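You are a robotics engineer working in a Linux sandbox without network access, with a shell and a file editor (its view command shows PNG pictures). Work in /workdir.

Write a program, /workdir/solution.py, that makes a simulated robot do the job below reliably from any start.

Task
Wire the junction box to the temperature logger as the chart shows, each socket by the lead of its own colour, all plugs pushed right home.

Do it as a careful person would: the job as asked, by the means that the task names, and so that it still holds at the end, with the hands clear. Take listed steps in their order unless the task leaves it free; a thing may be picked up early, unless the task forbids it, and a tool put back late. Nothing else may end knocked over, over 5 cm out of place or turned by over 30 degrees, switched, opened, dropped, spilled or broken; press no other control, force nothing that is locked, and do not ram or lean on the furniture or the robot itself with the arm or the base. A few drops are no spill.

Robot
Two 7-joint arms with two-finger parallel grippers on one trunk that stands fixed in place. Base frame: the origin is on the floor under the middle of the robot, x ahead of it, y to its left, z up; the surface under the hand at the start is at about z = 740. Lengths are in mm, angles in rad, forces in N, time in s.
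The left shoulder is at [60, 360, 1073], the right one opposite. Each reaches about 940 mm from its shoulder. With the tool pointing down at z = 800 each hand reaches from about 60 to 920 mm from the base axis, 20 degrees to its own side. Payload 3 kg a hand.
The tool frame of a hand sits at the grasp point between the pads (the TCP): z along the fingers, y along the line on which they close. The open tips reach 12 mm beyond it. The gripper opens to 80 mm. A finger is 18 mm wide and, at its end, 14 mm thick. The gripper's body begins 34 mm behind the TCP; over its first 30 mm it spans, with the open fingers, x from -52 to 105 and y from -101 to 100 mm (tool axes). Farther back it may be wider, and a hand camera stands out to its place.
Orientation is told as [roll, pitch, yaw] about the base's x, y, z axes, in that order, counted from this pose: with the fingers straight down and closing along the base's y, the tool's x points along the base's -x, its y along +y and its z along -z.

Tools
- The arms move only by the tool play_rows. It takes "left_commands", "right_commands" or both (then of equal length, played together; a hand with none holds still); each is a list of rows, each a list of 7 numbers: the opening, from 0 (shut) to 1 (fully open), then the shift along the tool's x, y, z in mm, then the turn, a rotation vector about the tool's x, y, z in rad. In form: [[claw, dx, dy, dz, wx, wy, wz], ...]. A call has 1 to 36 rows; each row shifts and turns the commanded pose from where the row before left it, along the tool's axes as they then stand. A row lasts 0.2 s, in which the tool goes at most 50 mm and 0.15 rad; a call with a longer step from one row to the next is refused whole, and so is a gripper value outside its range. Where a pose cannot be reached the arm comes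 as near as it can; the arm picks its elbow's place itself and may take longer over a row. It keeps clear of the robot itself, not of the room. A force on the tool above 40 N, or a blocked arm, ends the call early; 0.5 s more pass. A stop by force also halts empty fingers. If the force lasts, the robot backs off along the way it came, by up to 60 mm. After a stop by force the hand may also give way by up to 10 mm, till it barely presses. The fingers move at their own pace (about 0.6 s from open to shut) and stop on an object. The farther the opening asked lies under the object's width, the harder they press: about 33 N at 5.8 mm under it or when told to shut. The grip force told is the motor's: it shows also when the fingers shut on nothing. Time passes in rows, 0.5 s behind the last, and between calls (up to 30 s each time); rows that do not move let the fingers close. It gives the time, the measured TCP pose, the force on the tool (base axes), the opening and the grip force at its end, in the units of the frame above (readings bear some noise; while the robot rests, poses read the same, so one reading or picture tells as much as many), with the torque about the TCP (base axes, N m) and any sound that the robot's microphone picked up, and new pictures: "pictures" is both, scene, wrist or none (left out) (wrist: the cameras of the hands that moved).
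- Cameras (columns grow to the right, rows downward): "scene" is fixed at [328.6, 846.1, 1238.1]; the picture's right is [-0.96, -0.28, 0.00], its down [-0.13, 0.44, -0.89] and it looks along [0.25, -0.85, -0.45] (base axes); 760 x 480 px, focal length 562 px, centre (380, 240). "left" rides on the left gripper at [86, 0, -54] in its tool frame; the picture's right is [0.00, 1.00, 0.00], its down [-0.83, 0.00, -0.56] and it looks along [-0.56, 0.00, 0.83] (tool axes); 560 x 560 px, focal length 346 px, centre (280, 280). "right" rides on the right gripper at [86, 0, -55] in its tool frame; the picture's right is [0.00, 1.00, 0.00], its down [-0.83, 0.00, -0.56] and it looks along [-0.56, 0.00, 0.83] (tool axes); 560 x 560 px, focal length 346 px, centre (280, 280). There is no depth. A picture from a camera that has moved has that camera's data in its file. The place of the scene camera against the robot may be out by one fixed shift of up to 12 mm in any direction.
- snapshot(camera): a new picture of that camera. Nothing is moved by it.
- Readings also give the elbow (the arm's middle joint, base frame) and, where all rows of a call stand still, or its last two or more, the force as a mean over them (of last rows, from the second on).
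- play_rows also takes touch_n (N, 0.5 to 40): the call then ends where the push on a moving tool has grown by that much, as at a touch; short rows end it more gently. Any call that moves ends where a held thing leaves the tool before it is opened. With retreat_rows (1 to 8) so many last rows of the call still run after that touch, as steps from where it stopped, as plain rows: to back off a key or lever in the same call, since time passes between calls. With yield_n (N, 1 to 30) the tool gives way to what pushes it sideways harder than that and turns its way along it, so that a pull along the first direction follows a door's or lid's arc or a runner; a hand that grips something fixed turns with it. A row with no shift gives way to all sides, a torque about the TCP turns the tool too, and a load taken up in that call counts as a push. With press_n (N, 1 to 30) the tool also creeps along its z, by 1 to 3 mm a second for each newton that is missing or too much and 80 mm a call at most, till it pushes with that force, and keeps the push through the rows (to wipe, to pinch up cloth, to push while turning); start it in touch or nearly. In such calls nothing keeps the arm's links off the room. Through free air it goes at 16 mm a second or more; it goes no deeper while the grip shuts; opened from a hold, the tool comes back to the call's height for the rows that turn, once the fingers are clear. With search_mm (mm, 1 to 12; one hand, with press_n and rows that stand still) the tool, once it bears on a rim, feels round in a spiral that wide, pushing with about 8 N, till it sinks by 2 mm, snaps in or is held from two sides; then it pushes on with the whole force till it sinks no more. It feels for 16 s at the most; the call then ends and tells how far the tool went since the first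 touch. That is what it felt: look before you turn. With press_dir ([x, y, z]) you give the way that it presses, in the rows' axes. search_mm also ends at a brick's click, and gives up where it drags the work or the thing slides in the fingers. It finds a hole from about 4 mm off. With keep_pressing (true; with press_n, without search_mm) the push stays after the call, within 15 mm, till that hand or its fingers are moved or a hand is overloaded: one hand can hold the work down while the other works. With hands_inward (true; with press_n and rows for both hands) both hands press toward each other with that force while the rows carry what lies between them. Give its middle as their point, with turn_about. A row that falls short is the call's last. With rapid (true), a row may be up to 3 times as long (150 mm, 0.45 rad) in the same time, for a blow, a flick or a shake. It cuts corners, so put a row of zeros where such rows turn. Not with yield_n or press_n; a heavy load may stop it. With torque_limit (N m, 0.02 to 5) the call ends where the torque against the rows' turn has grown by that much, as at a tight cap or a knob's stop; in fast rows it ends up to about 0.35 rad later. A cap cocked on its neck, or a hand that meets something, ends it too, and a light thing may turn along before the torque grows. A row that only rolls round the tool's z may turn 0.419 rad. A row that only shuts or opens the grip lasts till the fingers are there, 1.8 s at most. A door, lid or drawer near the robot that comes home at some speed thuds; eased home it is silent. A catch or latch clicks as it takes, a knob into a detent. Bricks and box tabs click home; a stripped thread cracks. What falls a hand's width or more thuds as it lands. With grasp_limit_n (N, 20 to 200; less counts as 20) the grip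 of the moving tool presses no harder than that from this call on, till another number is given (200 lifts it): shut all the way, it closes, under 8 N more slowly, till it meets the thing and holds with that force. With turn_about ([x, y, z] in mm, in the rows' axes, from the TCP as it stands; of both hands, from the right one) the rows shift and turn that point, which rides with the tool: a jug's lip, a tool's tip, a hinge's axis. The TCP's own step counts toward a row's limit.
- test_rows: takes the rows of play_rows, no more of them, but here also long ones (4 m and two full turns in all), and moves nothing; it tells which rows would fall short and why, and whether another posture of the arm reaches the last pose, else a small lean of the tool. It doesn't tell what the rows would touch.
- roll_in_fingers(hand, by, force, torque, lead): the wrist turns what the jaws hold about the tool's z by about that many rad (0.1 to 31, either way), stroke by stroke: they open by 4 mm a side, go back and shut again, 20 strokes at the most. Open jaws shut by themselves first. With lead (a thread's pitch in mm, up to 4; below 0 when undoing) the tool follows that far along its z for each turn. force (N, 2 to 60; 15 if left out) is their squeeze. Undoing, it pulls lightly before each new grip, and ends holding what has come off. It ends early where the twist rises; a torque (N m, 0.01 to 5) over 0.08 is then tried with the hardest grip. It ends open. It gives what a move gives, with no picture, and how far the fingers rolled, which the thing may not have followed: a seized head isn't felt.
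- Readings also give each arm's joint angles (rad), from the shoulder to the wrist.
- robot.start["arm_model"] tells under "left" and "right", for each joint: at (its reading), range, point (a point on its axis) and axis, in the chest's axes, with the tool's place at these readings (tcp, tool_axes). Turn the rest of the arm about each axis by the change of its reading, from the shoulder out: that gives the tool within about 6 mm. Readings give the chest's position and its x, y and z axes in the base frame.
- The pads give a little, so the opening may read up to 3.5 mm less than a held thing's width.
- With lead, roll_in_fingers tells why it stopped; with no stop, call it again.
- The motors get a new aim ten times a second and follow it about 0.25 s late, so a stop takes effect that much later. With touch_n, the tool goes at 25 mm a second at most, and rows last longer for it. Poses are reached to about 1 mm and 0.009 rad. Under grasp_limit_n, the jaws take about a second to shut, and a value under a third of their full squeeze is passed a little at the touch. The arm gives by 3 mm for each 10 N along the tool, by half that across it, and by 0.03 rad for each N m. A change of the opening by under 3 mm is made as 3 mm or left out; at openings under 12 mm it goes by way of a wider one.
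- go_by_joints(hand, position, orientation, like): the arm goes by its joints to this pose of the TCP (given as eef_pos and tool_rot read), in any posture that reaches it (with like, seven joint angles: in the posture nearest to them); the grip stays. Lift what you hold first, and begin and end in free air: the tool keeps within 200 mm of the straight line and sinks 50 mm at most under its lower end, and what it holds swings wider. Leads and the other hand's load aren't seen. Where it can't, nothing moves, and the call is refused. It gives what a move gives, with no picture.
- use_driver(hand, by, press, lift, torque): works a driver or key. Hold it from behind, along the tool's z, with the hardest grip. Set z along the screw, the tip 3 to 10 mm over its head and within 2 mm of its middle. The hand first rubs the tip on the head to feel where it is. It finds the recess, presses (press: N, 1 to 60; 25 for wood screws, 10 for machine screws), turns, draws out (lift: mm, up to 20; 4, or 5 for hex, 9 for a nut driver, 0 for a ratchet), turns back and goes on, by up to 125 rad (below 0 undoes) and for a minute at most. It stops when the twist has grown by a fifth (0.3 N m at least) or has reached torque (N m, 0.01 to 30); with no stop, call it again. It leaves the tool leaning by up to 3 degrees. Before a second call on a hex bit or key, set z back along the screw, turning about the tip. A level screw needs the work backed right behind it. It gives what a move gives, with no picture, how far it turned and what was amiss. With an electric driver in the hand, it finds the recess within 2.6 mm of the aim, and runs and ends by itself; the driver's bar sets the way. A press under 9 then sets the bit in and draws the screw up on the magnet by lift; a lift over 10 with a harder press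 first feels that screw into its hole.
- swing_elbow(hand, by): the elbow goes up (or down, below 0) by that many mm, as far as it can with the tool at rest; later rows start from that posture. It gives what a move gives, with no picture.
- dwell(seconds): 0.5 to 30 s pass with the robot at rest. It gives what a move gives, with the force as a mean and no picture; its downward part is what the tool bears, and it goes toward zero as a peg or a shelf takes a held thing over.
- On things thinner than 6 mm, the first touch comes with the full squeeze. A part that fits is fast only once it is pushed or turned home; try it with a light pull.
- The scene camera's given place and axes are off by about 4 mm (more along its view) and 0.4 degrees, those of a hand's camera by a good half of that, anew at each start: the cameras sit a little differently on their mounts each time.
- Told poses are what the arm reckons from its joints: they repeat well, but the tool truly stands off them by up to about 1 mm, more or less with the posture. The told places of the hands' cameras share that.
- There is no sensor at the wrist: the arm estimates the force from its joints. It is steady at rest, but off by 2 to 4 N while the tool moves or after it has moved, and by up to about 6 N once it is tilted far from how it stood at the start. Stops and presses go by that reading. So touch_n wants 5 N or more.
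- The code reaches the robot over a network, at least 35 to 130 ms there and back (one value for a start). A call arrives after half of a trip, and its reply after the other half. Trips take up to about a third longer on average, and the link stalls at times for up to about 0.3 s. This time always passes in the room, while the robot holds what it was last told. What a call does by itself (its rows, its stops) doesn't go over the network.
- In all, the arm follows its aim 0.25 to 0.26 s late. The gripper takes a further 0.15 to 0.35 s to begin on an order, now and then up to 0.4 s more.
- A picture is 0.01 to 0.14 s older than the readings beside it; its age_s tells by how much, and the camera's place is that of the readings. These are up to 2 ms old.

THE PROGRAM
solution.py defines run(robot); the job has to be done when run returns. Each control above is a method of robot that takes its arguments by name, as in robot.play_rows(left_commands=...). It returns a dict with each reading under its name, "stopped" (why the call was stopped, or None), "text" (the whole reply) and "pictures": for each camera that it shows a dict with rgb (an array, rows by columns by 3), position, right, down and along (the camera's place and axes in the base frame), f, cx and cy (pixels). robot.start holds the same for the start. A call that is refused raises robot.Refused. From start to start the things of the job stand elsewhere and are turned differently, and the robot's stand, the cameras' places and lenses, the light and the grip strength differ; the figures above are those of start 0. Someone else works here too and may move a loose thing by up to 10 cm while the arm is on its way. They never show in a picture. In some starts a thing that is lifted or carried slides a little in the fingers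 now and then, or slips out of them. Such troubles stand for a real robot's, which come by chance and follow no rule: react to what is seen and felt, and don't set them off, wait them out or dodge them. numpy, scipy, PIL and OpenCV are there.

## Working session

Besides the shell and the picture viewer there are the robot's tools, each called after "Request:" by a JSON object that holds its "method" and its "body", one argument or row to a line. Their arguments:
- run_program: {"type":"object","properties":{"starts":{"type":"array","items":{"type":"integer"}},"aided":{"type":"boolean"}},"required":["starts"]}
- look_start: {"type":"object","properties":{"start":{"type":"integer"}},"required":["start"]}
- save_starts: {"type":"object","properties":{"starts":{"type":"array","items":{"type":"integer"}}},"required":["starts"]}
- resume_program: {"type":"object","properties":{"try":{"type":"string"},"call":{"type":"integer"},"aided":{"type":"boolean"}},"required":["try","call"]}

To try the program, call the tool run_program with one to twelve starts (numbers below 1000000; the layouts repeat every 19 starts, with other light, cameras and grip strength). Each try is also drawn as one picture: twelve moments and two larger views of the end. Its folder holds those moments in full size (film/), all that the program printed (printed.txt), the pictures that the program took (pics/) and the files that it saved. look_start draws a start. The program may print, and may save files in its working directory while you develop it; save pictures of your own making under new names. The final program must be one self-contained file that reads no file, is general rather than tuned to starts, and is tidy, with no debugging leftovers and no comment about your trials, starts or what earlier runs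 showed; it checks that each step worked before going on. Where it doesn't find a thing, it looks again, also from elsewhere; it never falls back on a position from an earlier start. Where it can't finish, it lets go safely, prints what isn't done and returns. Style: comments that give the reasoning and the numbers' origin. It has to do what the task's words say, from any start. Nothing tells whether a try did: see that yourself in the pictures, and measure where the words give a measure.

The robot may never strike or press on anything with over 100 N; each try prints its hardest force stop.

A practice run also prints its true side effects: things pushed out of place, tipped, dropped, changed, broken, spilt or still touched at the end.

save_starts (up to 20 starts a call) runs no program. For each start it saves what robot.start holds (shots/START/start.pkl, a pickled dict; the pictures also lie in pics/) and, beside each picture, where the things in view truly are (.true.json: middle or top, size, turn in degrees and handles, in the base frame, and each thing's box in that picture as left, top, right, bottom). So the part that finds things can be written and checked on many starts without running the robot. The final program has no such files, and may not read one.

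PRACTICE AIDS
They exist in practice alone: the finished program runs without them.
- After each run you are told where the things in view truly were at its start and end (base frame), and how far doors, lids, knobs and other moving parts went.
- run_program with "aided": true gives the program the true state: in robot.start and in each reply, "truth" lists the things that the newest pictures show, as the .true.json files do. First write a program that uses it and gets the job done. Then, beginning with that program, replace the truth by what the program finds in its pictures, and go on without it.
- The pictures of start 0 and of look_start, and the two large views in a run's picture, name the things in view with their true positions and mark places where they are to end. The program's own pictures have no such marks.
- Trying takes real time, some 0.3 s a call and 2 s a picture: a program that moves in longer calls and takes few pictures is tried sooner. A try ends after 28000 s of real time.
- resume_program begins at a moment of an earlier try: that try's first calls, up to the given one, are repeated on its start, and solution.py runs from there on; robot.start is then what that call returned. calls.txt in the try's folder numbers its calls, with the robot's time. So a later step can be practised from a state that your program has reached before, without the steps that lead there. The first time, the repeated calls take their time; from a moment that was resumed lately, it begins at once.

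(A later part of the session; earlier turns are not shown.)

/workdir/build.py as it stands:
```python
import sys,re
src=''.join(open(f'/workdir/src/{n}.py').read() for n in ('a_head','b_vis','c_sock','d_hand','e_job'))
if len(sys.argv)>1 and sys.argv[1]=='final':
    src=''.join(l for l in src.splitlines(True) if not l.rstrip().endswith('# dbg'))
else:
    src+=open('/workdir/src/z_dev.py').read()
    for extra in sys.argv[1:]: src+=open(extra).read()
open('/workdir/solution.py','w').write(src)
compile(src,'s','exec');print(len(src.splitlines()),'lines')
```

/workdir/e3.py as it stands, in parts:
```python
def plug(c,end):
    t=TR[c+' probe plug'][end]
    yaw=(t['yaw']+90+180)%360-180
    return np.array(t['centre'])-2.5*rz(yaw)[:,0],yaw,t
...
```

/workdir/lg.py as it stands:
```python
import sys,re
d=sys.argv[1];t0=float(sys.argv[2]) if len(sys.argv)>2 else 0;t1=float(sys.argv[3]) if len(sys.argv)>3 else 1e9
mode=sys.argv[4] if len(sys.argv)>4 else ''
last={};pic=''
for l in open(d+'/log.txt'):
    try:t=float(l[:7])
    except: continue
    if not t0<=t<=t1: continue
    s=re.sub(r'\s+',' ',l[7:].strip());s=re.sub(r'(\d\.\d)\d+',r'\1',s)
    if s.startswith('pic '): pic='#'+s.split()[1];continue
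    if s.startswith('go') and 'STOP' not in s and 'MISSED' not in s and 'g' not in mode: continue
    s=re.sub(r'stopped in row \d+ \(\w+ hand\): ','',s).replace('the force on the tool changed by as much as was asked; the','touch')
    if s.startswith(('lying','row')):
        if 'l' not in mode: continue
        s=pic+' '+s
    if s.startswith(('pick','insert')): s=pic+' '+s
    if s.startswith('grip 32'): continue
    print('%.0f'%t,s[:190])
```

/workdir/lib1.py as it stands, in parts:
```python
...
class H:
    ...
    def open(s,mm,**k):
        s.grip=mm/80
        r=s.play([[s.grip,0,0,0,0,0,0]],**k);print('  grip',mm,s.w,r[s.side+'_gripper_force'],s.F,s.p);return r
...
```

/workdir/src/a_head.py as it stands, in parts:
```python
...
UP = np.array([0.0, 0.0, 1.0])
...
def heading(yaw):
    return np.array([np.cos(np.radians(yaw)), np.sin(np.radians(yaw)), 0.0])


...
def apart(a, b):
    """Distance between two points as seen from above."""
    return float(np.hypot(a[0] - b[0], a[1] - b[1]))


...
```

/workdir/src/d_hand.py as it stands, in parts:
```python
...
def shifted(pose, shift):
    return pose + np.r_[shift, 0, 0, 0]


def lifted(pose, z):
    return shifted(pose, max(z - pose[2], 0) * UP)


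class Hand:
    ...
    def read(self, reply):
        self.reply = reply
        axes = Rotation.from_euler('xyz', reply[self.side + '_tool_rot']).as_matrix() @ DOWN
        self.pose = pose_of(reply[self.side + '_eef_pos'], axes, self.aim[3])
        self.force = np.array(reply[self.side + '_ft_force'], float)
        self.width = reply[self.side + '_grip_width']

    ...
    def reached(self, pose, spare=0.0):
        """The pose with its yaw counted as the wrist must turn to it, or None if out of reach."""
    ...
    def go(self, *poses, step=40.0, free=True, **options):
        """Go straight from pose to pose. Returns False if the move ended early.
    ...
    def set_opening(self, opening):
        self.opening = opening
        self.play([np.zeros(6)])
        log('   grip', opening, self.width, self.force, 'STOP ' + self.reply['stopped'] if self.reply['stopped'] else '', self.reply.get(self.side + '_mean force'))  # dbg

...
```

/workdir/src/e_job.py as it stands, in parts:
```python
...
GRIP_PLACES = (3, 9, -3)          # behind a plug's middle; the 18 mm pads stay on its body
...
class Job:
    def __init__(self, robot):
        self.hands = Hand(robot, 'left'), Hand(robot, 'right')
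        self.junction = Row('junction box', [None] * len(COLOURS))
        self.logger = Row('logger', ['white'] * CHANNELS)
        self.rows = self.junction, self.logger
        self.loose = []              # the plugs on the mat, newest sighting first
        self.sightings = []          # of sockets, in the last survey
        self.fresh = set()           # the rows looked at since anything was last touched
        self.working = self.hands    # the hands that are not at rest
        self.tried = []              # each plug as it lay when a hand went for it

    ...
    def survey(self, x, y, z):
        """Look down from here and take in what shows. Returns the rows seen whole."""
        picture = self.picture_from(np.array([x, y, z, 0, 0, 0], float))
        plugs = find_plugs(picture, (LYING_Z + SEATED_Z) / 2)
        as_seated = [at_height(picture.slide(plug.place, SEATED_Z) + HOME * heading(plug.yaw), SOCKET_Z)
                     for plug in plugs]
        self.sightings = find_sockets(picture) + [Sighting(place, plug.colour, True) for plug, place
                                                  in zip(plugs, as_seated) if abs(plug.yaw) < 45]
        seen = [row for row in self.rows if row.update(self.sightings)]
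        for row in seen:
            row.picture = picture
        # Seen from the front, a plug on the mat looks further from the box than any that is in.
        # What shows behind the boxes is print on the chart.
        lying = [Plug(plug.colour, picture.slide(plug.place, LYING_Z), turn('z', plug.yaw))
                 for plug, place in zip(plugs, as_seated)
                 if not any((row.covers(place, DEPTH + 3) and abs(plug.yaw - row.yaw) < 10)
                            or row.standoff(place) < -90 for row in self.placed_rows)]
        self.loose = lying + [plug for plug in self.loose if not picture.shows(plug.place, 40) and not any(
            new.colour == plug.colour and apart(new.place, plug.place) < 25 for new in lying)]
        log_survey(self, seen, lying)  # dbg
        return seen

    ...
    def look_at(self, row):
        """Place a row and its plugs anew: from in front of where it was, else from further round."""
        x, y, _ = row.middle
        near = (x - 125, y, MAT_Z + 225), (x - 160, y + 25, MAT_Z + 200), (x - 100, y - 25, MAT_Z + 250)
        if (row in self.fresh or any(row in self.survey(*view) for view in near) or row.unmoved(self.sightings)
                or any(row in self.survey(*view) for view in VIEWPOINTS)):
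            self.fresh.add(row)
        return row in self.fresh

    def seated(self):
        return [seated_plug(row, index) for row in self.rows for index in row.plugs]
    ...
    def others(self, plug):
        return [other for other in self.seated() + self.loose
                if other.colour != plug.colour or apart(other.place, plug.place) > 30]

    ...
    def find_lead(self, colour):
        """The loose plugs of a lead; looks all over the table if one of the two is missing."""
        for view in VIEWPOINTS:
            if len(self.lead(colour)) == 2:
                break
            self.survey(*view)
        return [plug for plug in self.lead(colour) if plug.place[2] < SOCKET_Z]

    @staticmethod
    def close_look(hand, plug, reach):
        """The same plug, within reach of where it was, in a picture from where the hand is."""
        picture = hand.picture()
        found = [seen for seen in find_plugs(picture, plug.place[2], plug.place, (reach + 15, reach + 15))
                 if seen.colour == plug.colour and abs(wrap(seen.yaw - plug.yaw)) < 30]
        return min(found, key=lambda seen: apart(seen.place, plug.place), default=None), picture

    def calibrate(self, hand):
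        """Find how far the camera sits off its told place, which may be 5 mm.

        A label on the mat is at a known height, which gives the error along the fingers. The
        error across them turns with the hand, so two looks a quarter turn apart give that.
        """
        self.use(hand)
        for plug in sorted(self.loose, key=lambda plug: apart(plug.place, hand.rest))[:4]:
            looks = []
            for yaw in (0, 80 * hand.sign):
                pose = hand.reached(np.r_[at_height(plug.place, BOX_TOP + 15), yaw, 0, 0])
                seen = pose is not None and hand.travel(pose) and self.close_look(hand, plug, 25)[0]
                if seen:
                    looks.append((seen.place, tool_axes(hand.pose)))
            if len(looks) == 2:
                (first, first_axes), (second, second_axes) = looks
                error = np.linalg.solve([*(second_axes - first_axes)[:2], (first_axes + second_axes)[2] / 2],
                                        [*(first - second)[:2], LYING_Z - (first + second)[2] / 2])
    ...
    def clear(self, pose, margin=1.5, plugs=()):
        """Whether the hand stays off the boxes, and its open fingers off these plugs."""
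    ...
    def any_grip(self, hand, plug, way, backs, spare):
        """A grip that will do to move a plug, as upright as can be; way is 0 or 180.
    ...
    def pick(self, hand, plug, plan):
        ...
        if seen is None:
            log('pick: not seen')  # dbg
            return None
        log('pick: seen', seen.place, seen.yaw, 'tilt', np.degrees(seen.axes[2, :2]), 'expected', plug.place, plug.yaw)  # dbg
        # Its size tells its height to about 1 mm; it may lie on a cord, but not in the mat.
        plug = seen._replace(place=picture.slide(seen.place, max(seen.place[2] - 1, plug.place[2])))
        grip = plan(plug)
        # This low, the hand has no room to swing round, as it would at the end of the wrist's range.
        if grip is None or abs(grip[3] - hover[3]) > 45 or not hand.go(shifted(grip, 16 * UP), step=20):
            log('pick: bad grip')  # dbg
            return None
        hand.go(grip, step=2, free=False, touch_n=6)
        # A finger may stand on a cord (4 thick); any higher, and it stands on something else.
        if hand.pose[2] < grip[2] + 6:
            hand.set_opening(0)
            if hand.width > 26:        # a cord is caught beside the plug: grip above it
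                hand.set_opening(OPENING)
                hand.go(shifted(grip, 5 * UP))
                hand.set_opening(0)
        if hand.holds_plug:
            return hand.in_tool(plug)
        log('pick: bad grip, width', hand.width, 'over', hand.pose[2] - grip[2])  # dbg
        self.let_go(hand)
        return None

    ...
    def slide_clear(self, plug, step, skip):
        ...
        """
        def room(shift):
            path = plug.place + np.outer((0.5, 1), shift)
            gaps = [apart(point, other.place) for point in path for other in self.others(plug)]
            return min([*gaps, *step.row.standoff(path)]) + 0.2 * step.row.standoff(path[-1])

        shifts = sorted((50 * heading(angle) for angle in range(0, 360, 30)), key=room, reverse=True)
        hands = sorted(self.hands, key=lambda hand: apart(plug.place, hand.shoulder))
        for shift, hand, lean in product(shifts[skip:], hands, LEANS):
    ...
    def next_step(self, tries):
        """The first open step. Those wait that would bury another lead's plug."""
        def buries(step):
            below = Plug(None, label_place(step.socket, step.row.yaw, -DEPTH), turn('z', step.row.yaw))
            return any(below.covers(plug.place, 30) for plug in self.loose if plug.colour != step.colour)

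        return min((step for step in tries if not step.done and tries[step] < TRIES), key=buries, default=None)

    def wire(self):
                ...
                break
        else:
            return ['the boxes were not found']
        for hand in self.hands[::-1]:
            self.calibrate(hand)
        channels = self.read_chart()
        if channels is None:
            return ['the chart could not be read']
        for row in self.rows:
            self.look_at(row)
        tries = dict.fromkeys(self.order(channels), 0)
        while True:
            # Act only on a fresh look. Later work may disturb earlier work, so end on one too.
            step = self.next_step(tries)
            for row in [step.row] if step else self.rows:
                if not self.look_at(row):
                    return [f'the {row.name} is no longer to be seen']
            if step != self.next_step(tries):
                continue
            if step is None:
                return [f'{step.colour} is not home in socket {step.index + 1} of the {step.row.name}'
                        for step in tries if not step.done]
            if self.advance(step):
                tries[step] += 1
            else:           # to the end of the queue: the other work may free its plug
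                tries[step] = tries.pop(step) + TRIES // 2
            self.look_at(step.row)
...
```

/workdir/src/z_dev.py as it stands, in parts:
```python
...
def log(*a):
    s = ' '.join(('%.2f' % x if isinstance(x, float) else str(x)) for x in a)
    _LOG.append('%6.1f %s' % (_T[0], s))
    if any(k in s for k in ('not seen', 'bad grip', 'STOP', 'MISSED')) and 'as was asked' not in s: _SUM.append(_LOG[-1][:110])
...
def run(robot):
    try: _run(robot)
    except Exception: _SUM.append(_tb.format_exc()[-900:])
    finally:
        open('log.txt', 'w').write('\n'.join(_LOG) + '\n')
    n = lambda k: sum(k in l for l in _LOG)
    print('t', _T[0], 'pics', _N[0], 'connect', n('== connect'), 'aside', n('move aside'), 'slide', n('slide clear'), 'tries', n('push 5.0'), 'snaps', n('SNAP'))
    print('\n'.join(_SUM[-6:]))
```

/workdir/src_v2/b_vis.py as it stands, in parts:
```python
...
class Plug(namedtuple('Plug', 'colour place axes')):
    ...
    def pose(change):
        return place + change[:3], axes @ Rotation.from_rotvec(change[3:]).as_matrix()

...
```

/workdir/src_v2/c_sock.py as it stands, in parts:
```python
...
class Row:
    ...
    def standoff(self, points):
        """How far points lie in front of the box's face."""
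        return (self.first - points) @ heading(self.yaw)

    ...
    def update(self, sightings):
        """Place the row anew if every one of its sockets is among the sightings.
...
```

View /workdir/show.png

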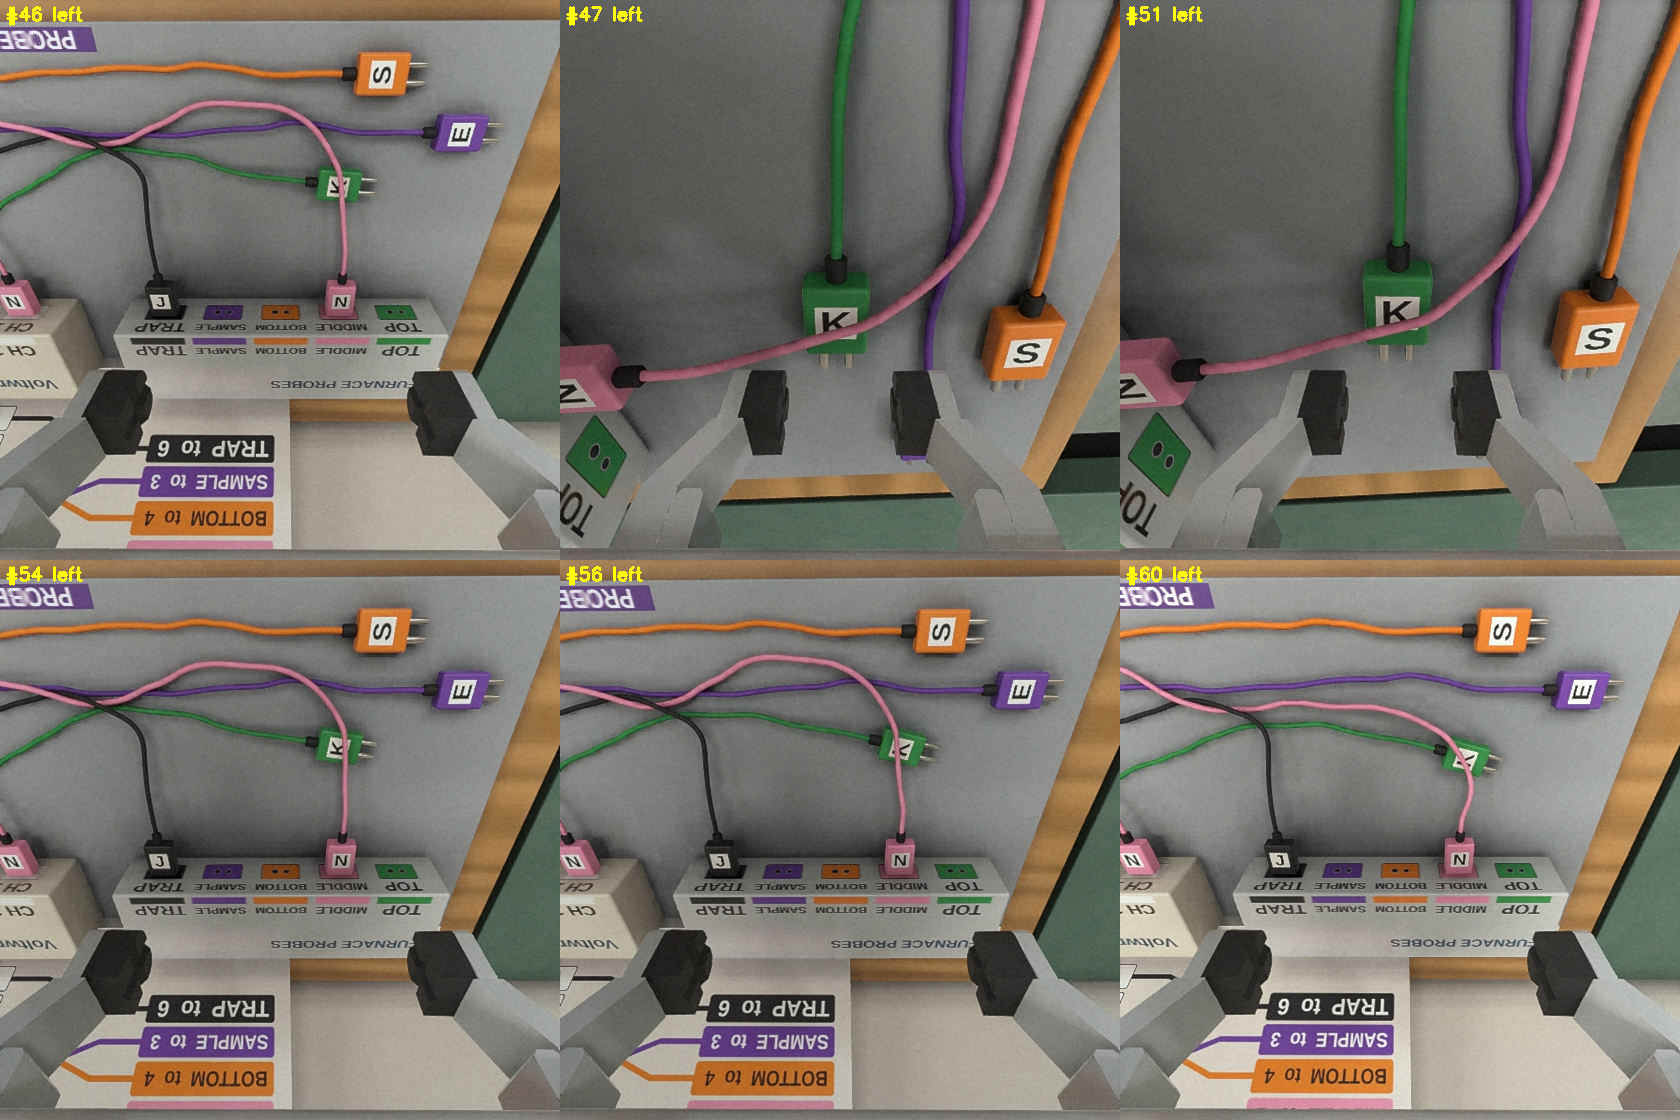

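```bash
cd /workdir && python3 - <<'EOF'
def sub(path, old, new):
    s=open(path).read(); assert s.count(old)==1,(path,old,s.count(old)); open(path,'w').write(s.replace(old,new))
J='src/e_job.py'
sub(J,'''        self.working = self.hands    # the hands that are not at rest
''','''        self.doubted = set()         # the rows not looked at since the board was found moved
        self.working = self.hands    # the hands that are not at rest
''')
sub(J,'''        seen = [row for row in self.rows if row.update(self.sightings)]
        for row in seen:
            row.picture = picture
''','''        before = {row: row.first for row in self.placed_rows}
        seen = [row for row in self.rows if row.update(self.sightings)]
        for row in seen:
            row.picture = picture
            if apart(row.first, before.get(row, row.first)) > 12:       # more than two cameras differ by
                self.doubted = set(self.rows) - set(seen)
                self.fresh.clear()
''')
sub(J,'''            self.fresh.add(row)
        return row in self.fresh
''','''            self.fresh.add(row)
            self.doubted.discard(row)
        return row in self.fresh
''')
sub(J,'''            for row in [step.row] if step else self.rows:
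                if not self.look_at(row):
                    return [f'the {row.name} is no longer to be seen']
            if step != self.next_step(tries):
''','''            for row in self.rows:
                if (step is None or row is step.row or row in self.doubted) and not self.look_at(row):
                    return [f'the {row.name} is no longer to be seen']
            if self.doubted or step != self.next_step(tries):
''')
sub(J,'''        def room(shift):
            path = plug.place + np.outer((0.5, 1), shift)
            gaps = [apart(point, other.place) for point in path for other in self.others(plug)]
            return min([*gaps, *step.row.standoff(path)]) + 0.2 * step.row.standoff(path[-1])

        shifts = sorted((50 * heading(angle) for angle in range(0, 360, 30)), key=room, reverse=True)
''','''        def merit(shift):
            there = plug._replace(place=plug.place + 0.4 * shift)
            free = any(self.any_grip(hand, there, way, GRIP_PLACES[:1], 5) is not None
                       for hand, way in product(self.hands, (0, 180)))
            gaps = [apart(there.place, other.place) for other in self.others(plug)]
            return free, min([step.row.standoff(there.place), *gaps])

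        shifts = sorted((50 * heading(angle) for angle in range(0, 360, 30)), key=merit, reverse=True)
''')
sub(J,'''        if grip is None or abs(grip[3] - hover[3]) > 45 or not hand.go(shifted(grip, 16 * UP), step=20):
            log('pick: bad grip')  # dbg
            return None
        hand.go(grip, step=2, free=False, touch_n=6)
        # A finger may stand on a cord (4 thick); any higher, and it stands on something else.
        if hand.pose[2] < grip[2] + 6:
            hand.set_opening(0)
''','''        if grip is None or abs(grip[3] - hover[3]) > 45:
            log('pick: bad grip')  # dbg
            return None
        if self.reach_down(hand, grip) or self.comb(hand, plug, grip):
            hand.set_opening(0)
''')
sub(J,'''                hand.go(shifted(grip, 5 * UP))
''','''                hand.go(shifted(grip, 4 * UP))
''')
sub(J,'''    @staticmethod
    def carry(''','''    @staticmethod
    def reach_down(hand, pose):
        """Lower the open fingers to a pose. They may stand on a cord (4 thick), but no higher."""
        if hand.go(shifted(pose, 18 * UP), step=20):
            hand.go(pose, step=2, free=False, touch_n=6)
        return hand.pose[2] < pose[2] + 6

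    def comb(self, hand, plug, grip):
        """Get to a grip past a cord that lies across the plug: go down by the pins and push it back."""
        front = shifted(grip, 30 * heading(plug.yaw))
        if hand.reached(front) is None or not self.clear(front, 1.5, self.others(plug)):
            return False
        log('comb')  # dbg
        return (hand.go(shifted(grip, 32 * UP), shifted(front, 32 * UP), step=15) and self.reach_down(hand, front)
                and hand.go(*(lifted(pose, hand.pose[2] + 0.5) for pose in (front, grip)), step=4, free=False))

    @staticmethod
    def carry(''')
sub('src/z_dev.py',"'slide', n('slide clear'),","'slide', n('slide clear'), 'comb', n('comb'),")
EOF
python3 build.py; awk '$2>366 && $2<375' runs/018_start8/calls.txt;  awk '$2>86 && $2<92' runs/018_start11/calls.txt; awk '$2>136 && $2<146' runs/018_start8/calls.txt
```

```text
1325 lines
207 367.9 s play_rows
208 368.0 s snapshot
209 372.6 s play_rows
210 372.6 s snapshot
38 87.0 s play_rows
39 90.2 s play_rows
40 90.2 s snapshot
71 136.5 s play_rows
72 138.9 s play_rows
73 140.1 s play_rows
74 143.2 s play_rows
75 144.2 s play_rows
76 145.8 s play_rows
```

```bash
cd /workdir && cat > preset.py <<'EOF'


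_init = Job.__init__
def _preset(self, robot):
    _init(self, robot)
    self.junction.colours = ['green', 'pink', 'orange', 'purple', 'black']
    self.junction.first = np.array([807., 485, 775]); self.logger.first = np.array([807., 130, 775])
Job.__init__ = _preset
_w = Job.wire
def _wire(self):
    self.survey(680, 380, 990); self.survey(680, 0, 990)
    return _w(self)
Job.wire = _wire
EOF
python3 build.py preset.py
```

```text
1338 lines
```

Request:
{"method": "resume_program", "body": {
  "try": "018_start8",
  "call": 209,
  "aided": true
}}

```text
start 8: the program ran to its end; ended at 611 s after 145 calls; force stops 0; side effects: none; picture: runs/019_start8/film.png
truly, at the start (base frame, mm): green probe lead middle [688.0, 143.0, 753.0]; green probe plug middle [688.0, 446.0, 756.0], turned 0.0 degrees; green probe plug middle [688.0, -160.0, 756.0], turned -180.0 degrees; pink probe lead middle [763.0, 143.0, 753.0]; pink probe plug middle [764.0, 446.0, 756.0], turned 0.0 degrees; pink probe plug middle [764.0, -160.0, 756.0], turned 180.0 degrees; orange probe lead middle [611.0, 143.0, 753.0]; orange probe plug middle [612.0, 446.0, 756.0], turned 0.0 degrees; orange probe plug middle [612.0, -160.0, 756.0], turned -180.0 degrees; purple probe lead middle [650.0, 207.0, 753.0]; purple probe plug middle [650.0, 510.0, 756.0], turned 0.0 degrees; purple probe plug middle [650.0, -96.0, 756.0], turned -180.0 degrees; black probe lead middle [726.0, 207.0, 753.0]; black probe plug middle [726.0, 510.0, 756.0], turned 0.0 degrees; black probe plug middle [726.0, -96.0, 756.0], turned -180.0 degrees; probe lead kit board middle [747.0, 175.0, 753.0], turned -90.0 degrees
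truly, at the end (base frame, mm): green probe lead middle [709.0, 246.0, 765.0]; green probe plug middle [794.0, 485.0, 776.0], turned -90.0 degrees; green probe plug middle [795.0, 74.0, 776.0], turned -90.0 degrees; pink probe lead middle [675.0, 264.0, 760.0]; pink probe plug middle [794.0, 430.0, 776.0], turned -90.0 degrees; pink probe plug middle [795.0, 129.0, 776.0], turned -90.0 degrees; orange probe lead middle [673.0, 168.0, 761.0]; orange probe plug middle [794.0, 375.0, 776.0], turned -90.0 degrees; orange probe plug middle [796.0, -35.0, 776.0], turned -90.0 degrees; purple probe lead middle [663.0, 199.0, 759.0]; purple probe plug middle [794.0, 320.0, 776.0], turned -90.0 degrees; purple probe plug middle [795.0, 19.0, 776.0], turned -90.0 degrees; black probe lead middle [700.0, 84.0, 759.0]; black probe plug middle [794.0, 265.0, 776.0], turned -90.0 degrees; black probe plug middle [796.0, -145.0, 776.0], turned -90.0 degrees; junction box middle [854.0, 375.0, 779.0], turned -90.0 degrees
All ten plugs are home.
t 611.2 pics 36 connect 6 aside 0 slide 0 comb 1 tries 5 snaps 5
 501.1 insert: not seen plug
```

Request:
{"method": "resume_program", "body": {
  "try": "018_start11",
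  "call": 39,
  "aided": true
}}

```text
start 11: the program ran to its end; ended at 607 s after 298 calls; force stops 0; side effects: none; picture: runs/020_start11/film.png
truly, at the start (base frame, mm): green probe lead middle [688.0, 143.0, 753.0]; green probe plug middle [688.0, 446.0, 756.0], turned 0.0 degrees; green probe plug middle [688.0, -160.0, 756.0], turned -180.0 degrees; pink probe lead middle [763.0, 143.0, 753.0]; pink probe plug middle [764.0, 446.0, 756.0], turned 0.0 degrees; pink probe plug middle [764.0, -160.0, 756.0], turned -180.0 degrees; orange probe lead middle [611.0, 143.0, 753.0]; orange probe plug middle [612.0, 446.0, 756.0], turned 0.0 degrees; orange probe plug middle [612.0, -160.0, 756.0], turned -180.0 degrees; purple probe lead middle [650.0, 207.0, 753.0]; purple probe plug middle [650.0, 510.0, 756.0], turned 0.0 degrees; purple probe plug middle [650.0, -96.0, 756.0], turned -180.0 degrees; black probe lead middle [726.0, 207.0, 753.0]; black probe plug middle [726.0, 510.0, 756.0], turned 0.0 degrees; black probe plug middle [726.0, -96.0, 756.0], turned -180.0 degrees; temperature logger middle [852.0, -7.0, 779.0], turned -90.0 degrees
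truly, at the end (base frame, mm): green probe lead middle [685.0, 261.0, 759.0]; green probe plug middle [793.0, 485.0, 776.0], turned -90.0 degrees; green probe plug middle [793.0, 75.0, 776.0], turned -90.0 degrees; pink probe lead middle [675.0, 261.0, 760.0]; pink probe plug middle [793.0, 431.0, 776.0], turned -90.0 degrees; pink probe plug middle [793.0, 130.0, 776.0], turned -90.0 degrees; orange probe lead middle [671.0, 169.0, 760.0]; orange probe plug middle [793.0, 376.0, 776.0], turned -90.0 degrees; orange probe plug middle [793.0, -34.0, 776.0], turned -90.0 degrees; purple probe lead middle [650.0, 178.0, 760.0]; purple probe plug middle [793.0, 321.0, 776.0], turned -90.0 degrees; purple probe plug middle [793.0, 20.0, 776.0], turned -90.0 degrees; black probe lead middle [696.0, 83.0, 760.0]; black probe plug middle [793.0, 265.0, 776.0], turned -90.0 degrees; black probe plug middle [793.0, -144.0, 776.0], turned -90.0 degrees; junction box middle [853.0, 375.0, 779.0], turned -90.0 degrees
All ten plugs are home.
t 607.0 pics 67 connect 16 aside 5 slide 1 comb 0 tries 10 snaps 10
```

```bash
cd /workdir && python3 lg.py runs/019_start8 372 530 | cut -c1-160 | head -50; python3 build.py faults.py
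```

```text
395 camera error right [-3.1 -0.4 4.7]
405 camera error left [-0.7 0.0 -1.6]
409 chart {'green': 1, 'pink': 0, 'orange': 3, 'purple': 2, 'black': 5} (array([1. , 0.9, 1. , 0.9, 1. ], dtype=float32), array([0.3, 1. , 0.8, 0.8, 0.0, 1.2], 
416 == connect green junction box 0
416 direct left 0 failures 0
423 #11 pick: seen [689.5 418.9 763.5] 85.5 tilt [ 1.4 -0.6] expected [689.8 419.2 763. ] 85.5
426 go left STOP touch c [690.9 416.8 778.3 85.3 1.3 0.2] miss [0. 0. 0. 0. 0. 0.] F [0. 0.2 2.8] w 31.7 str 553 q7 83
426 comb
433 grip 0 24.2 [ 1.2 1.8 -0.8] [1.1, 1.7, -0.8]
439 #12 insert: held [-1.8 -1.0 3.4] [-0.3 -4. 1.1] holes 0.8 socket [808.6 483.3 775.5] [-0.0 -0.2 0.5]
441 #13 insert: held [-2.4 -0.9 3.7 ] [-0.3 -4. 1.2 ] holes 0.9 socket [809.5 483.6 774.6] [ 0.8 0.0 -0.3]
444 push 5.0 depth 3.2 [-6.1 1.6 0.9]
445 push 15.5 depth 12.5 [-10.4 2.2 3.6] SNAP
446 home +0.3 [-21. 0.4 6.1]
452 == connect purple junction box 3
452 direct left 0 failures 0
457 #15 pick: seen [650.3 505.3 763.5] 90.0 tilt [-0.2 -0. ] expected [650.4 506.5 763. ] 90.0
461 grip 0 24.2 [-0.7 0.4 -0.3] [-0.7, 0.3, -0.0]
467 #16 insert: held [-2.1 -1.0 0.2] [-0.5 -0.2 -0.3] holes 0.8 socket [808.3 318.4 776.0] [-0.3 -0.6 1.0]
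469 #17 insert: held [-2.1 -1.4 0.3] [-0.5 -0.2 -0.2] holes 0.8 socket [809.5 318.2 775.3 ] [ 0.9 -0.7 0.3 ]
472 push 5.0 depth 3.4 [-5.6 2. 2. ]
473 push 15.5 depth 12.9 [-9.8 1.8 1.7] SNAP
474 home +0.1 [-19.9 1.5 5. ]
485 == connect purple logger 2
485 direct left 14 failures 0
491 #20 pick: seen [652.1 -94.9 763.7 ] -89.1 tilt [0. 0.0] expected [651.6 -93.9 763. ] -89.2
495 grip 0 24.2 [ 1.8 2.1 -0.7] [1.7, 1.9, -0.7]
501 #21 insert: not seen plug
504 go left STOP touch c [743.6 18.8 773.1 0.1 14.2 0. ] miss [0. 0. 0. 0. 0. 0.] F [-0.5 1.7 -0.7] w 23.9 str 644 q7 47
508 == connect purple logger 2
508 direct left 14 failures 0
512 #23 pick: seen [750.2 16.3 764.1] -1.1 tilt [-0.0 0.7] expected [750.5 16.8 763. ] -1.9
516 grip 0 24.2 [0.4 1.5 0.2] [0.6, 1.3, 0.2]
520 #24 insert: held [-2.6 -1.1 2.7] [ 0.1 14.1 -0.3] holes 0.9 socket [810.3 18.0 775.6] [ 0.5 -0.5 0.6]
521 #25 insert: held [-3.2 -1.0 2.4] [ 0.2 14.0 -0.2] holes 0.9 socket [811.1 18.3 775.8] [ 1.3 -0.3 0.8]
524 push 5.0 depth 3.8 [-2.8 3.2 1.4]
526 push 15.5 depth 12.5 [-9. 5.1 0.4] SNAP
527 home +0.1 [-15.8 6.9 2.6]
1371 lines
```

Request:
{"method": "run_program", "body": {
  "starts": [2,7,8,11,10,13,14,6],
  "aided": true
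}}

```text
start 2: the program ran to its end; ended at 594 s after 348 calls; force stops 0; side effects: none; picture: runs/021_start2/film.png
truly, at the start (base frame, mm): green probe lead middle [579.0, 11.0, 753.0]; green probe plug middle [576.0, 314.0, 756.0], turned 1.0 degrees; green probe plug middle [583.0, -292.0, 756.0], turned -179.0 degrees; pink probe lead middle [654.0, 12.0, 753.0]; pink probe plug middle [652.0, 315.0, 756.0], turned 1.0 degrees; pink probe plug middle [659.0, -291.0, 756.0], turned -179.0 degrees; orange probe lead middle [503.0, 10.0, 753.0]; orange probe plug middle [500.0, 313.0, 756.0], turned 1.0 degrees; orange probe plug middle [507.0, -293.0, 756.0], turned -179.0 degrees; purple probe lead middle [540.0, 75.0, 753.0]; purple probe plug middle [537.0, 378.0, 756.0], turned 1.0 degrees; purple probe plug middle [544.0, -228.0, 756.0], turned -179.0 degrees; black probe lead middle [616.0, 76.0, 753.0]; black probe plug middle [613.0, 378.0, 756.0], turned 1.0 degrees; black probe plug middle [620.0, -227.0, 756.0], turned -179.0 degrees; temperature logger middle [745.0, -138.0, 779.0], turned -89.0 degrees
truly, at the end (base frame, mm): green probe lead middle [569.0, 138.0, 759.0]; green probe plug middle [680.0, 354.0, 776.0], turned -89.0 degrees; green probe plug middle [685.0, -55.0, 776.0], turned -89.0 degrees; pink probe lead middle [580.0, 104.0, 760.0]; pink probe plug middle [681.0, 299.0, 776.0], turned -89.0 degrees; pink probe plug middle [684.0, -1.0, 776.0], turned -89.0 degrees; orange probe lead middle [561.0, 35.0, 761.0]; orange probe plug middle [682.0, 244.0, 776.0], turned -89.0 degrees; orange probe plug middle [686.0, -165.0, 776.0], turned -89.0 degrees; purple probe lead middle [573.0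, 69.0, 759.0]; purple probe plug middle [686.0, -110.0, 776.0], turned -89.0 degrees; black probe lead middle [608.0, -55.0, 758.0]; black probe plug middle [683.0, 134.0, 776.0], turned -89.0 degrees; black probe plug middle [687.0, -275.0, 776.0], turned -89.0 degrees; junction box middle [742.0, 245.0, 779.0], turned -89.0 degrees
All ten plugs are home.
t 594.2 pics 77 connect 20 aside 5 slide 0 comb 0 tries 10 snaps 10
 330.6 pick: not seen
faults: 193.2 FAULT drop at 0.28; 270.6 FAULT drop at 0.99; 324.4 FAULT belief -15 -53; 401.5 FAULT drop at 0.41; 517.1 FAULT drop at 0.84

start 7: the program ran to its end; ended at 759 s after 403 calls; force stops 0; side effects: none; picture: runs/021_start7/film.png
truly, at the start (base frame, mm): green probe lead middle [638.0, 43.0, 753.0]; green probe plug middle [638.0, 346.0, 756.0], turned 0.0 degrees; green probe plug middle [638.0, -260.0, 756.0], turned -180.0 degrees; pink probe lead middle [713.0, 43.0, 753.0]; pink probe plug middle [714.0, 346.0, 756.0], turned 0.0 degrees; pink probe plug middle [714.0, -260.0, 756.0], turned -180.0 degrees; orange probe lead middle [561.0, 43.0, 753.0]; orange probe plug middle [562.0, 346.0, 756.0], turned 0.0 degrees; orange probe plug middle [562.0, -260.0, 756.0], turned -180.0 degrees; purple probe lead middle [600.0, 107.0, 753.0]; purple probe plug middle [600.0, 410.0, 756.0], turned 0.0 degrees; purple probe plug middle [600.0, -196.0, 756.0], turned -180.0 degrees; black probe lead middle [676.0, 107.0, 753.0]; black probe plug middle [676.0, 410.0, 756.0], turned 0.0 degrees; black probe plug middle [676.0, -196.0, 756.0], turned -180.0 degrees; junction box middle [802.0, 275.0, 779.0], turned -90.0 degrees
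truly, at the end (base frame, mm): green probe lead middle [641.0, 154.0, 760.0]; green probe plug middle [743.0, 385.0, 776.0], turned -90.0 degrees; green probe plug middle [743.0, -25.0, 776.0], turned -90.0 degrees; pink probe lead middle [636.0, 148.0, 759.0]; pink probe plug middle [743.0, 330.0, 776.0], turned -90.0 degrees; pink probe plug middle [743.0, 30.0, 776.0], turned -90.0 degrees; orange probe lead middle [621.0, 67.0, 759.0]; orange probe plug middle [743.0, 275.0, 776.0], turned -90.0 degrees; orange probe plug middle [743.0, -135.0, 776.0], turned -90.0 degrees; purple probe lead middle [598.0, 76.0, 760.0]; purple probe plug middle [743.0, 220.0, 776.0], turned -90.0 degrees; purple probe plug middle [743.0, -80.0, 776.0], turned -90.0 degrees; black probe lead middle [651.0, -21.0, 758.0]; black probe plug middle [743.0, 165.0, 776.0], turned -90.0 degrees; black probe plug middle [743.0, -245.0, 776.0], turned -90.0 degrees; junction box middle [803.0, 275.0, 779.0], turned -90.0 degrees
All ten plugs are home.
t 759.1 pics 94 connect 27 aside 9 slide 4 comb 0 tries 10 snaps 10
 262.7      go left STOP stopped in row 6 (left hand): the held thing left the tool; the commanded pose is now
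 448.5 pick: not seen
 462.5 pick: not seen
 473.8 pick: not seen
 485.2 pick: not seen
faults: 135.9 FAULT drop at 0.91; 142.8 FAULT belief -28 -89; 214.6 FAULT drop at 0.42; 262.7 FAULT drop at 0.53; 309.1 FAULT drop at 0.76

start 8: the program ran to its end; ended at 643 s after 361 calls; force stops 0; side effects: none; picture: runs/021_start8/film.png
truly, at the start (base frame, mm): green probe lead middle [688.0, 143.0, 753.0]; green probe plug middle [688.0, 446.0, 756.0], turned 0.0 degrees; green probe plug middle [688.0, -160.0, 756.0], turned -180.0 degrees; pink probe lead middle [763.0, 143.0, 753.0]; pink probe plug middle [764.0, 446.0, 756.0], turned 0.0 degrees; pink probe plug middle [764.0, -160.0, 756.0], turned 180.0 degrees; orange probe lead middle [611.0, 143.0, 753.0]; orange probe plug middle [612.0, 446.0, 756.0], turned 0.0 degrees; orange probe plug middle [612.0, -160.0, 756.0], turned -180.0 degrees; purple probe lead middle [650.0, 207.0, 753.0]; purple probe plug middle [650.0, 510.0, 756.0], turned 0.0 degrees; purple probe plug middle [650.0, -96.0, 756.0], turned -180.0 degrees; black probe lead middle [726.0, 207.0, 753.0]; black probe plug middle [726.0, 510.0, 756.0], turned 0.0 degrees; black probe plug middle [726.0, -96.0, 756.0], turned -180.0 degrees; probe lead kit board middle [747.0, 175.0, 753.0], turned -90.0 degrees
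truly, at the end (base frame, mm): green probe lead middle [708.0, 248.0, 762.0]; green probe plug middle [799.0, 485.0, 776.0], turned -90.0 degrees; green probe plug middle [795.0, 76.0, 776.0], turned -91.0 degrees; pink probe lead middle [679.0, 265.0, 760.0]; pink probe plug middle [798.0, 431.0, 776.0], turned -91.0 degrees; pink probe plug middle [796.0, 130.0, 776.0], turned -90.0 degrees; orange probe lead middle [674.0, 171.0, 761.0]; orange probe plug middle [798.0, 376.0, 776.0], turned -91.0 degrees; orange probe plug middle [795.0, -34.0, 776.0], turned -91.0 degrees; purple probe lead middle [665.0, 199.0, 759.0]; purple probe plug middle [798.0, 321.0, 776.0], turned -90.0 degrees; purple probe plug middle [795.0, 20.0, 776.0], turned -91.0 degrees; black probe lead middle [700.0, 84.0, 759.0]; black probe plug middle [797.0, 266.0, 776.0], turned -91.0 degrees; black probe plug middle [794.0, -144.0, 776.0], turned -91.0 degrees; junction box middle [858.0, 375.0, 779.0], turned -90.0 degrees
All ten plugs are home.
t 642.9 pics 83 connect 24 aside 9 slide 2 comb 0 tries 9 snaps 9
 297.1 pick: bad grip
 306.8 pick: bad grip
 316.1 pick: bad grip
 326.4 pick: bad grip
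faults: 90.2 FAULT drop at 0.75; 143.3 FAULT drop at 0.53; 151.2 FAULT belief -13 45; 279.1 FAULT drop at 0.76; 453.9 FAULT short 11.4; 526.9 FAULT drop at 0.34

start 11: the program ran to its end; ended at 639 s after 368 calls; force stops 0; side effects: none; picture: runs/021_start11/film.png
truly, at the start (base frame, mm): green probe lead middle [688.0, 143.0, 753.0]; green probe plug middle [688.0, 446.0, 756.0], turned 0.0 degrees; green probe plug middle [688.0, -160.0, 756.0], turned -180.0 degrees; pink probe lead middle [763.0, 143.0, 753.0]; pink probe plug middle [764.0, 446.0, 756.0], turned 0.0 degrees; pink probe plug middle [764.0, -160.0, 756.0], turned -180.0 degrees; orange probe lead middle [611.0, 143.0, 753.0]; orange probe plug middle [612.0, 446.0, 756.0], turned 0.0 degrees; orange probe plug middle [612.0, -160.0, 756.0], turned -180.0 degrees; purple probe lead middle [650.0, 207.0, 753.0]; purple probe plug middle [650.0, 510.0, 756.0], turned 0.0 degrees; purple probe plug middle [650.0, -96.0, 756.0], turned -180.0 degrees; black probe lead middle [726.0, 207.0, 753.0]; black probe plug middle [726.0, 510.0, 756.0], turned 0.0 degrees; black probe plug middle [726.0, -96.0, 756.0], turned -180.0 degrees; temperature logger middle [852.0, -7.0, 779.0], turned -90.0 degrees
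truly, at the end (base frame, mm): green probe lead middle [687.0, 264.0, 759.0]; green probe plug middle [793.0, 485.0, 776.0], turned -90.0 degrees; green probe plug middle [793.0, 75.0, 776.0], turned -90.0 degrees; pink probe lead middle [697.0, 235.0, 762.0]; pink probe plug middle [793.0, 431.0, 776.0], turned -90.0 degrees; pink probe plug middle [793.0, 130.0, 776.0], turned -90.0 degrees; orange probe lead middle [670.0, 168.0, 761.0]; orange probe plug middle [793.0, 375.0, 776.0], turned -91.0 degrees; orange probe plug middle [793.0, -35.0, 776.0], turned -90.0 degrees; purple probe lead middle [671.0, 200.0, 758.0]; purple probe plug middle [793.0, 320.0, 776.0], turned -90.0 degrees; purple probe plug middle [793.0, 20.0, 776.0], turned -90.0 degrees; black probe lead middle [737.0, 85.0, 760.0]; black probe plug middle [793.0, 266.0, 776.0], turned -90.0 degrees; black probe plug middle [793.0, -144.0, 776.0], turned -90.0 degrees; junction box middle [853.0, 375.0, 779.0], turned -90.0 degrees
All ten plugs are home.
t 638.7 pics 81 connect 22 aside 8 slide 0 comb 0 tries 8 snaps 10
  56.6 pick: not seen
  92.0      go right STOP stopped in row 6 (right hand): the held thing left the tool; the commanded pose is n
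faults: 45.0 FAULT belief -18 79; 92.0 FAULT drop at 0.24; 254.3 FAULT short 8.6; 374.8 FAULT drop at 0.64; 394.2 FAULT drop at 0.88; 415.1 FAULT drop at 0.92; 439.8 FAULT short 8.4

start 10: the program ran to its end; ended at 578 s after 337 calls; force stops 0; side effects: none; picture: runs/021_start10/film.png
truly, at the start (base frame, mm): green probe lead middle [638.0, 43.0, 753.0]; green probe plug middle [638.0, 346.0, 756.0], turned 0.0 degrees; green probe plug middle [638.0, -260.0, 756.0], turned -180.0 degrees; pink probe lead middle [713.0, 43.0, 753.0]; pink probe plug middle [714.0, 346.0, 756.0], turned 0.0 degrees; pink probe plug middle [714.0, -260.0, 756.0], turned -180.0 degrees; orange probe lead middle [561.0, 43.0, 753.0]; orange probe plug middle [562.0, 346.0, 756.0], turned 0.0 degrees; orange probe plug middle [562.0, -260.0, 756.0], turned -180.0 degrees; purple probe lead middle [600.0, 107.0, 753.0]; purple probe plug middle [600.0, 410.0, 756.0], turned 0.0 degrees; purple probe plug middle [600.0, -196.0, 756.0], turned -180.0 degrees; black probe lead middle [676.0, 107.0, 753.0]; black probe plug middle [676.0, 410.0, 756.0], turned 0.0 degrees; black probe plug middle [676.0, -196.0, 756.0], turned -180.0 degrees; junction box middle [802.0, 275.0, 779.0], turned -90.0 degrees
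truly, at the end (base frame, mm): green probe lead middle [638.0, 154.0, 763.0]; green probe plug middle [743.0, 385.0, 776.0], turned -90.0 degrees; green probe plug middle [743.0, -25.0, 776.0], turned -90.0 degrees; pink probe lead middle [638.0, 144.0, 760.0]; pink probe plug middle [743.0, 330.0, 776.0], turned -90.0 degrees; pink probe plug middle [743.0, 30.0, 776.0], turned -90.0 degrees; orange probe lead middle [621.0, 67.0, 759.0]; orange probe plug middle [743.0, 275.0, 776.0], turned -90.0 degrees; orange probe plug middle [743.0, -135.0, 776.0], turned -90.0 degrees; purple probe lead middle [598.0, 76.0, 760.0]; purple probe plug middle [743.0, 220.0, 776.0], turned -90.0 degrees; purple probe plug middle [743.0, -80.0, 776.0], turned -90.0 degrees; black probe lead middle [662.0, -19.0, 758.0]; black probe plug middle [743.0, 165.0, 776.0], turned -90.0 degrees; black probe plug middle [743.0, -245.0, 776.0], turned -90.0 degrees; junction box middle [803.0, 275.0, 779.0], turned -90.0 degrees
All ten plugs are home.
t 577.8 pics 75 connect 19 aside 7 slide 0 comb 0 tries 9 snaps 10
 356.4 pick: not seen
faults: 180.8 FAULT drop at 0.65; 235.9 FAULT drop at 0.41; 343.6 FAULT drop at 0.79; 350.4 FAULT belief -17 -45; 443.9 FAULT short 7.6

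start 13: the program ran to its end; ended at 644 s after 360 calls; force stops 0; side effects: none; picture: runs/021_start13/film.png
truly, at the start (base frame, mm): green probe lead middle [588.0, 43.0, 753.0]; green probe plug middle [588.0, 346.0, 756.0], turned 0.0 degrees; green probe plug middle [588.0, -260.0, 756.0], turned -180.0 degrees; pink probe lead middle [663.0, 43.0, 753.0]; pink probe plug middle [664.0, 346.0, 756.0], turned 0.0 degrees; pink probe plug middle [664.0, -260.0, 756.0], turned 180.0 degrees; orange probe lead middle [511.0, 43.0, 753.0]; orange probe plug middle [512.0, 346.0, 756.0], turned 0.0 degrees; orange probe plug middle [512.0, -260.0, 756.0], turned -180.0 degrees; purple probe lead middle [550.0, 107.0, 753.0]; purple probe plug middle [550.0, 410.0, 756.0], turned 0.0 degrees; purple probe plug middle [550.0, -196.0, 756.0], turned -180.0 degrees; black probe lead middle [626.0, 107.0, 753.0]; black probe plug middle [626.0, 410.0, 756.0], turned 0.0 degrees; black probe plug middle [626.0, -196.0, 756.0], turned -180.0 degrees; junction box middle [752.0, 275.0, 779.0], turned -90.0 degrees
truly, at the end (base frame, mm): green probe lead middle [584.0, 164.0, 759.0]; green probe plug middle [693.0, 385.0, 776.0], turned -90.0 degrees; green probe plug middle [692.0, -25.0, 776.0], turned -90.0 degrees; pink probe lead middle [596.0, 133.0, 761.0]; pink probe plug middle [693.0, 330.0, 776.0], turned -90.0 degrees; pink probe plug middle [693.0, 30.0, 776.0], turned -90.0 degrees; orange probe lead middle [570.0, 65.0, 760.0]; orange probe plug middle [693.0, 275.0, 776.0], turned -90.0 degrees; orange probe plug middle [692.0, -135.0, 776.0], turned -90.0 degrees; purple probe lead middle [548.0, 77.0, 760.0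]; purple probe plug middle [693.0, 220.0, 776.0], turned -90.0 degrees; purple probe plug middle [693.0, -80.0, 776.0], turned -90.0 degrees; black probe lead middle [633.0, -19.0, 758.0]; black probe plug middle [692.0, -245.0, 776.0], turned -90.0 degrees; junction box middle [753.0, 275.0, 779.0], turned -90.0 degrees
All ten plugs are home.
t 643.6 pics 80 connect 22 aside 6 slide 1 comb 0 tries 8 snaps 10
  85.6 pick: not seen
faults: 76.5 FAULT belief -12 48; 110.2 FAULT drop at 0.52; 130.0 FAULT drop at 0.71; 156.3 FAULT short 8.5; 201.3 FAULT drop at 0.64; 242.6 FAULT drop at 0.66; 436.7 FAULT short 8.8

start 14: the program ran to its end; ended at 691 s after 402 calls; force stops 0; side effects: none; picture: runs/021_start14/film.png
truly, at the start (base frame, mm): green probe lead middle [588.0, 43.0, 753.0]; green probe plug middle [588.0, 346.0, 756.0], turned 0.0 degrees; green probe plug middle [588.0, -260.0, 756.0], turned -180.0 degrees; pink probe lead middle [663.0, 43.0, 753.0]; pink probe plug middle [664.0, 346.0, 756.0], turned 0.0 degrees; pink probe plug middle [664.0, -260.0, 756.0], turned -180.0 degrees; orange probe lead middle [511.0, 43.0, 753.0]; orange probe plug middle [512.0, 346.0, 756.0], turned 0.0 degrees; orange probe plug middle [512.0, -260.0, 756.0], turned -180.0 degrees; purple probe lead middle [550.0, 107.0, 753.0]; purple probe plug middle [550.0, 410.0, 756.0], turned 0.0 degrees; purple probe plug middle [550.0, -196.0, 756.0], turned -180.0 degrees; black probe lead middle [626.0, 107.0, 753.0]; black probe plug middle [626.0, 410.0, 756.0], turned 0.0 degrees; black probe plug middle [626.0, -196.0, 756.0], turned -180.0 degrees; temperature logger middle [752.0, -107.0, 779.0], turned -90.0 degrees
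truly, at the end (base frame, mm): green probe lead middle [587.0, 161.0, 759.0]; green probe plug middle [693.0, 385.0, 776.0], turned -90.0 degrees; green probe plug middle [693.0, -25.0, 776.0], turned -90.0 degrees; pink probe lead middle [586.0, 137.0, 760.0]; pink probe plug middle [693.0, 330.0, 776.0], turned -90.0 degrees; pink probe plug middle [693.0, 30.0, 776.0], turned -89.0 degrees; orange probe lead middle [570.0, 65.0, 759.0]; orange probe plug middle [693.0, 275.0, 776.0], turned -90.0 degrees; orange probe plug middle [693.0, -135.0, 776.0], turned -90.0 degrees; purple probe lead middle [548.0, 77.0, 760.0]; purple probe plug middle [693.0, -80.0, 776.0], turned -90.0 degrees; black probe lead middle [614.0, -20.0, 758.0]; black probe plug middle [693.0, 165.0, 776.0], turned -90.0 degrees; black probe plug middle [693.0, -245.0, 776.0], turned -90.0 degrees; junction box middle [753.0, 275.0, 779.0], turned -90.0 degrees
All ten plugs are home.
t 690.6 pics 90 connect 27 aside 9 slide 1 comb 0 tries 8 snaps 10
 134.2      go left STOP stopped in row 5 (left hand): the held thing left the tool; the commanded pose is now
 151.5 pick: bad grip, width 32.00 over 9.30
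 166.6 pick: bad grip
 184.0 pick: bad grip, width 31.80 over 12.46
 289.5 pick: not seen
faults: 93.7 FAULT short 8.1; 284.6 FAULT belief -19 -50; 312.5 FAULT drop at 0.77; 387.0 FAULT drop at 0.97; 410.8 FAULT short 8.1; 448.6 FAULT drop at 0.60; 467.1 FAULT drop at 0.83

start 6: the program ran to its end; ended at 591 s after 339 calls; force stops 0; side effects: none; picture: runs/021_start6/film.png
truly, at the start (base frame, mm): green probe lead middle [688.0, 43.0, 753.0]; green probe plug middle [688.0, 346.0, 756.0], turned 0.0 degrees; green probe plug middle [688.0, -260.0, 756.0], turned -180.0 degrees; pink probe lead middle [763.0, 43.0, 753.0]; pink probe plug middle [764.0, 346.0, 756.0], turned 0.0 degrees; pink probe plug middle [764.0, -260.0, 756.0], turned -180.0 degrees; orange probe lead middle [611.0, 43.0, 753.0]; orange probe plug middle [612.0, 346.0, 756.0], turned 0.0 degrees; orange probe plug middle [612.0, -260.0, 756.0], turned -180.0 degrees; purple probe lead middle [650.0, 107.0, 753.0]; purple probe plug middle [650.0, 410.0, 756.0], turned 0.0 degrees; purple probe plug middle [650.0, -196.0, 756.0], turned -180.0 degrees; black probe lead middle [726.0, 107.0, 753.0]; black probe plug middle [726.0, 410.0, 756.0], turned 0.0 degrees; black probe plug middle [726.0, -196.0, 756.0], turned -180.0 degrees; junction box middle [852.0, 275.0, 779.0], turned -90.0 degrees
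truly, at the end (base frame, mm): green probe lead middle [680.0, 170.0, 760.0]; green probe plug middle [793.0, 385.0, 776.0], turned -90.0 degrees; green probe plug middle [793.0, -24.0, 776.0], turned -90.0 degrees; pink probe lead middle [685.0, 135.0, 760.0]; pink probe plug middle [793.0, 330.0, 776.0], turned -90.0 degrees; pink probe plug middle [793.0, 30.0, 776.0], turned -90.0 degrees; orange probe lead middle [669.0, 65.0, 761.0]; orange probe plug middle [793.0, 275.0, 776.0], turned -90.0 degrees; orange probe plug middle [793.0, -134.0, 776.0], turned -90.0 degrees; purple probe lead middle [682.0, 95.0, 759.0]; purple probe plug middle [793.0, 221.0, 776.0], turned -90.0 degrees; purple probe plug middle [793.0, -79.0, 776.0], turned -90.0 degrees; black probe lead middle [709.0, -20.0, 758.0]; black probe plug middle [793.0, 165.0, 776.0], turned -90.0 degrees; black probe plug middle [793.0, -244.0, 776.0], turned -90.0 degrees
All ten plugs are home.
t 591.2 pics 76 connect 20 aside 6 slide 1 comb 0 tries 8 snaps 10
 122.7 pick: not seen
faults: 114.9 FAULT belief -2 86; 151.1 FAULT drop at 0.22; 228.9 FAULT drop at 0.48; 355.6 FAULT short 8.2; 493.8 FAULT drop at 0.28; 520.1 FAULT short 8.2
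```

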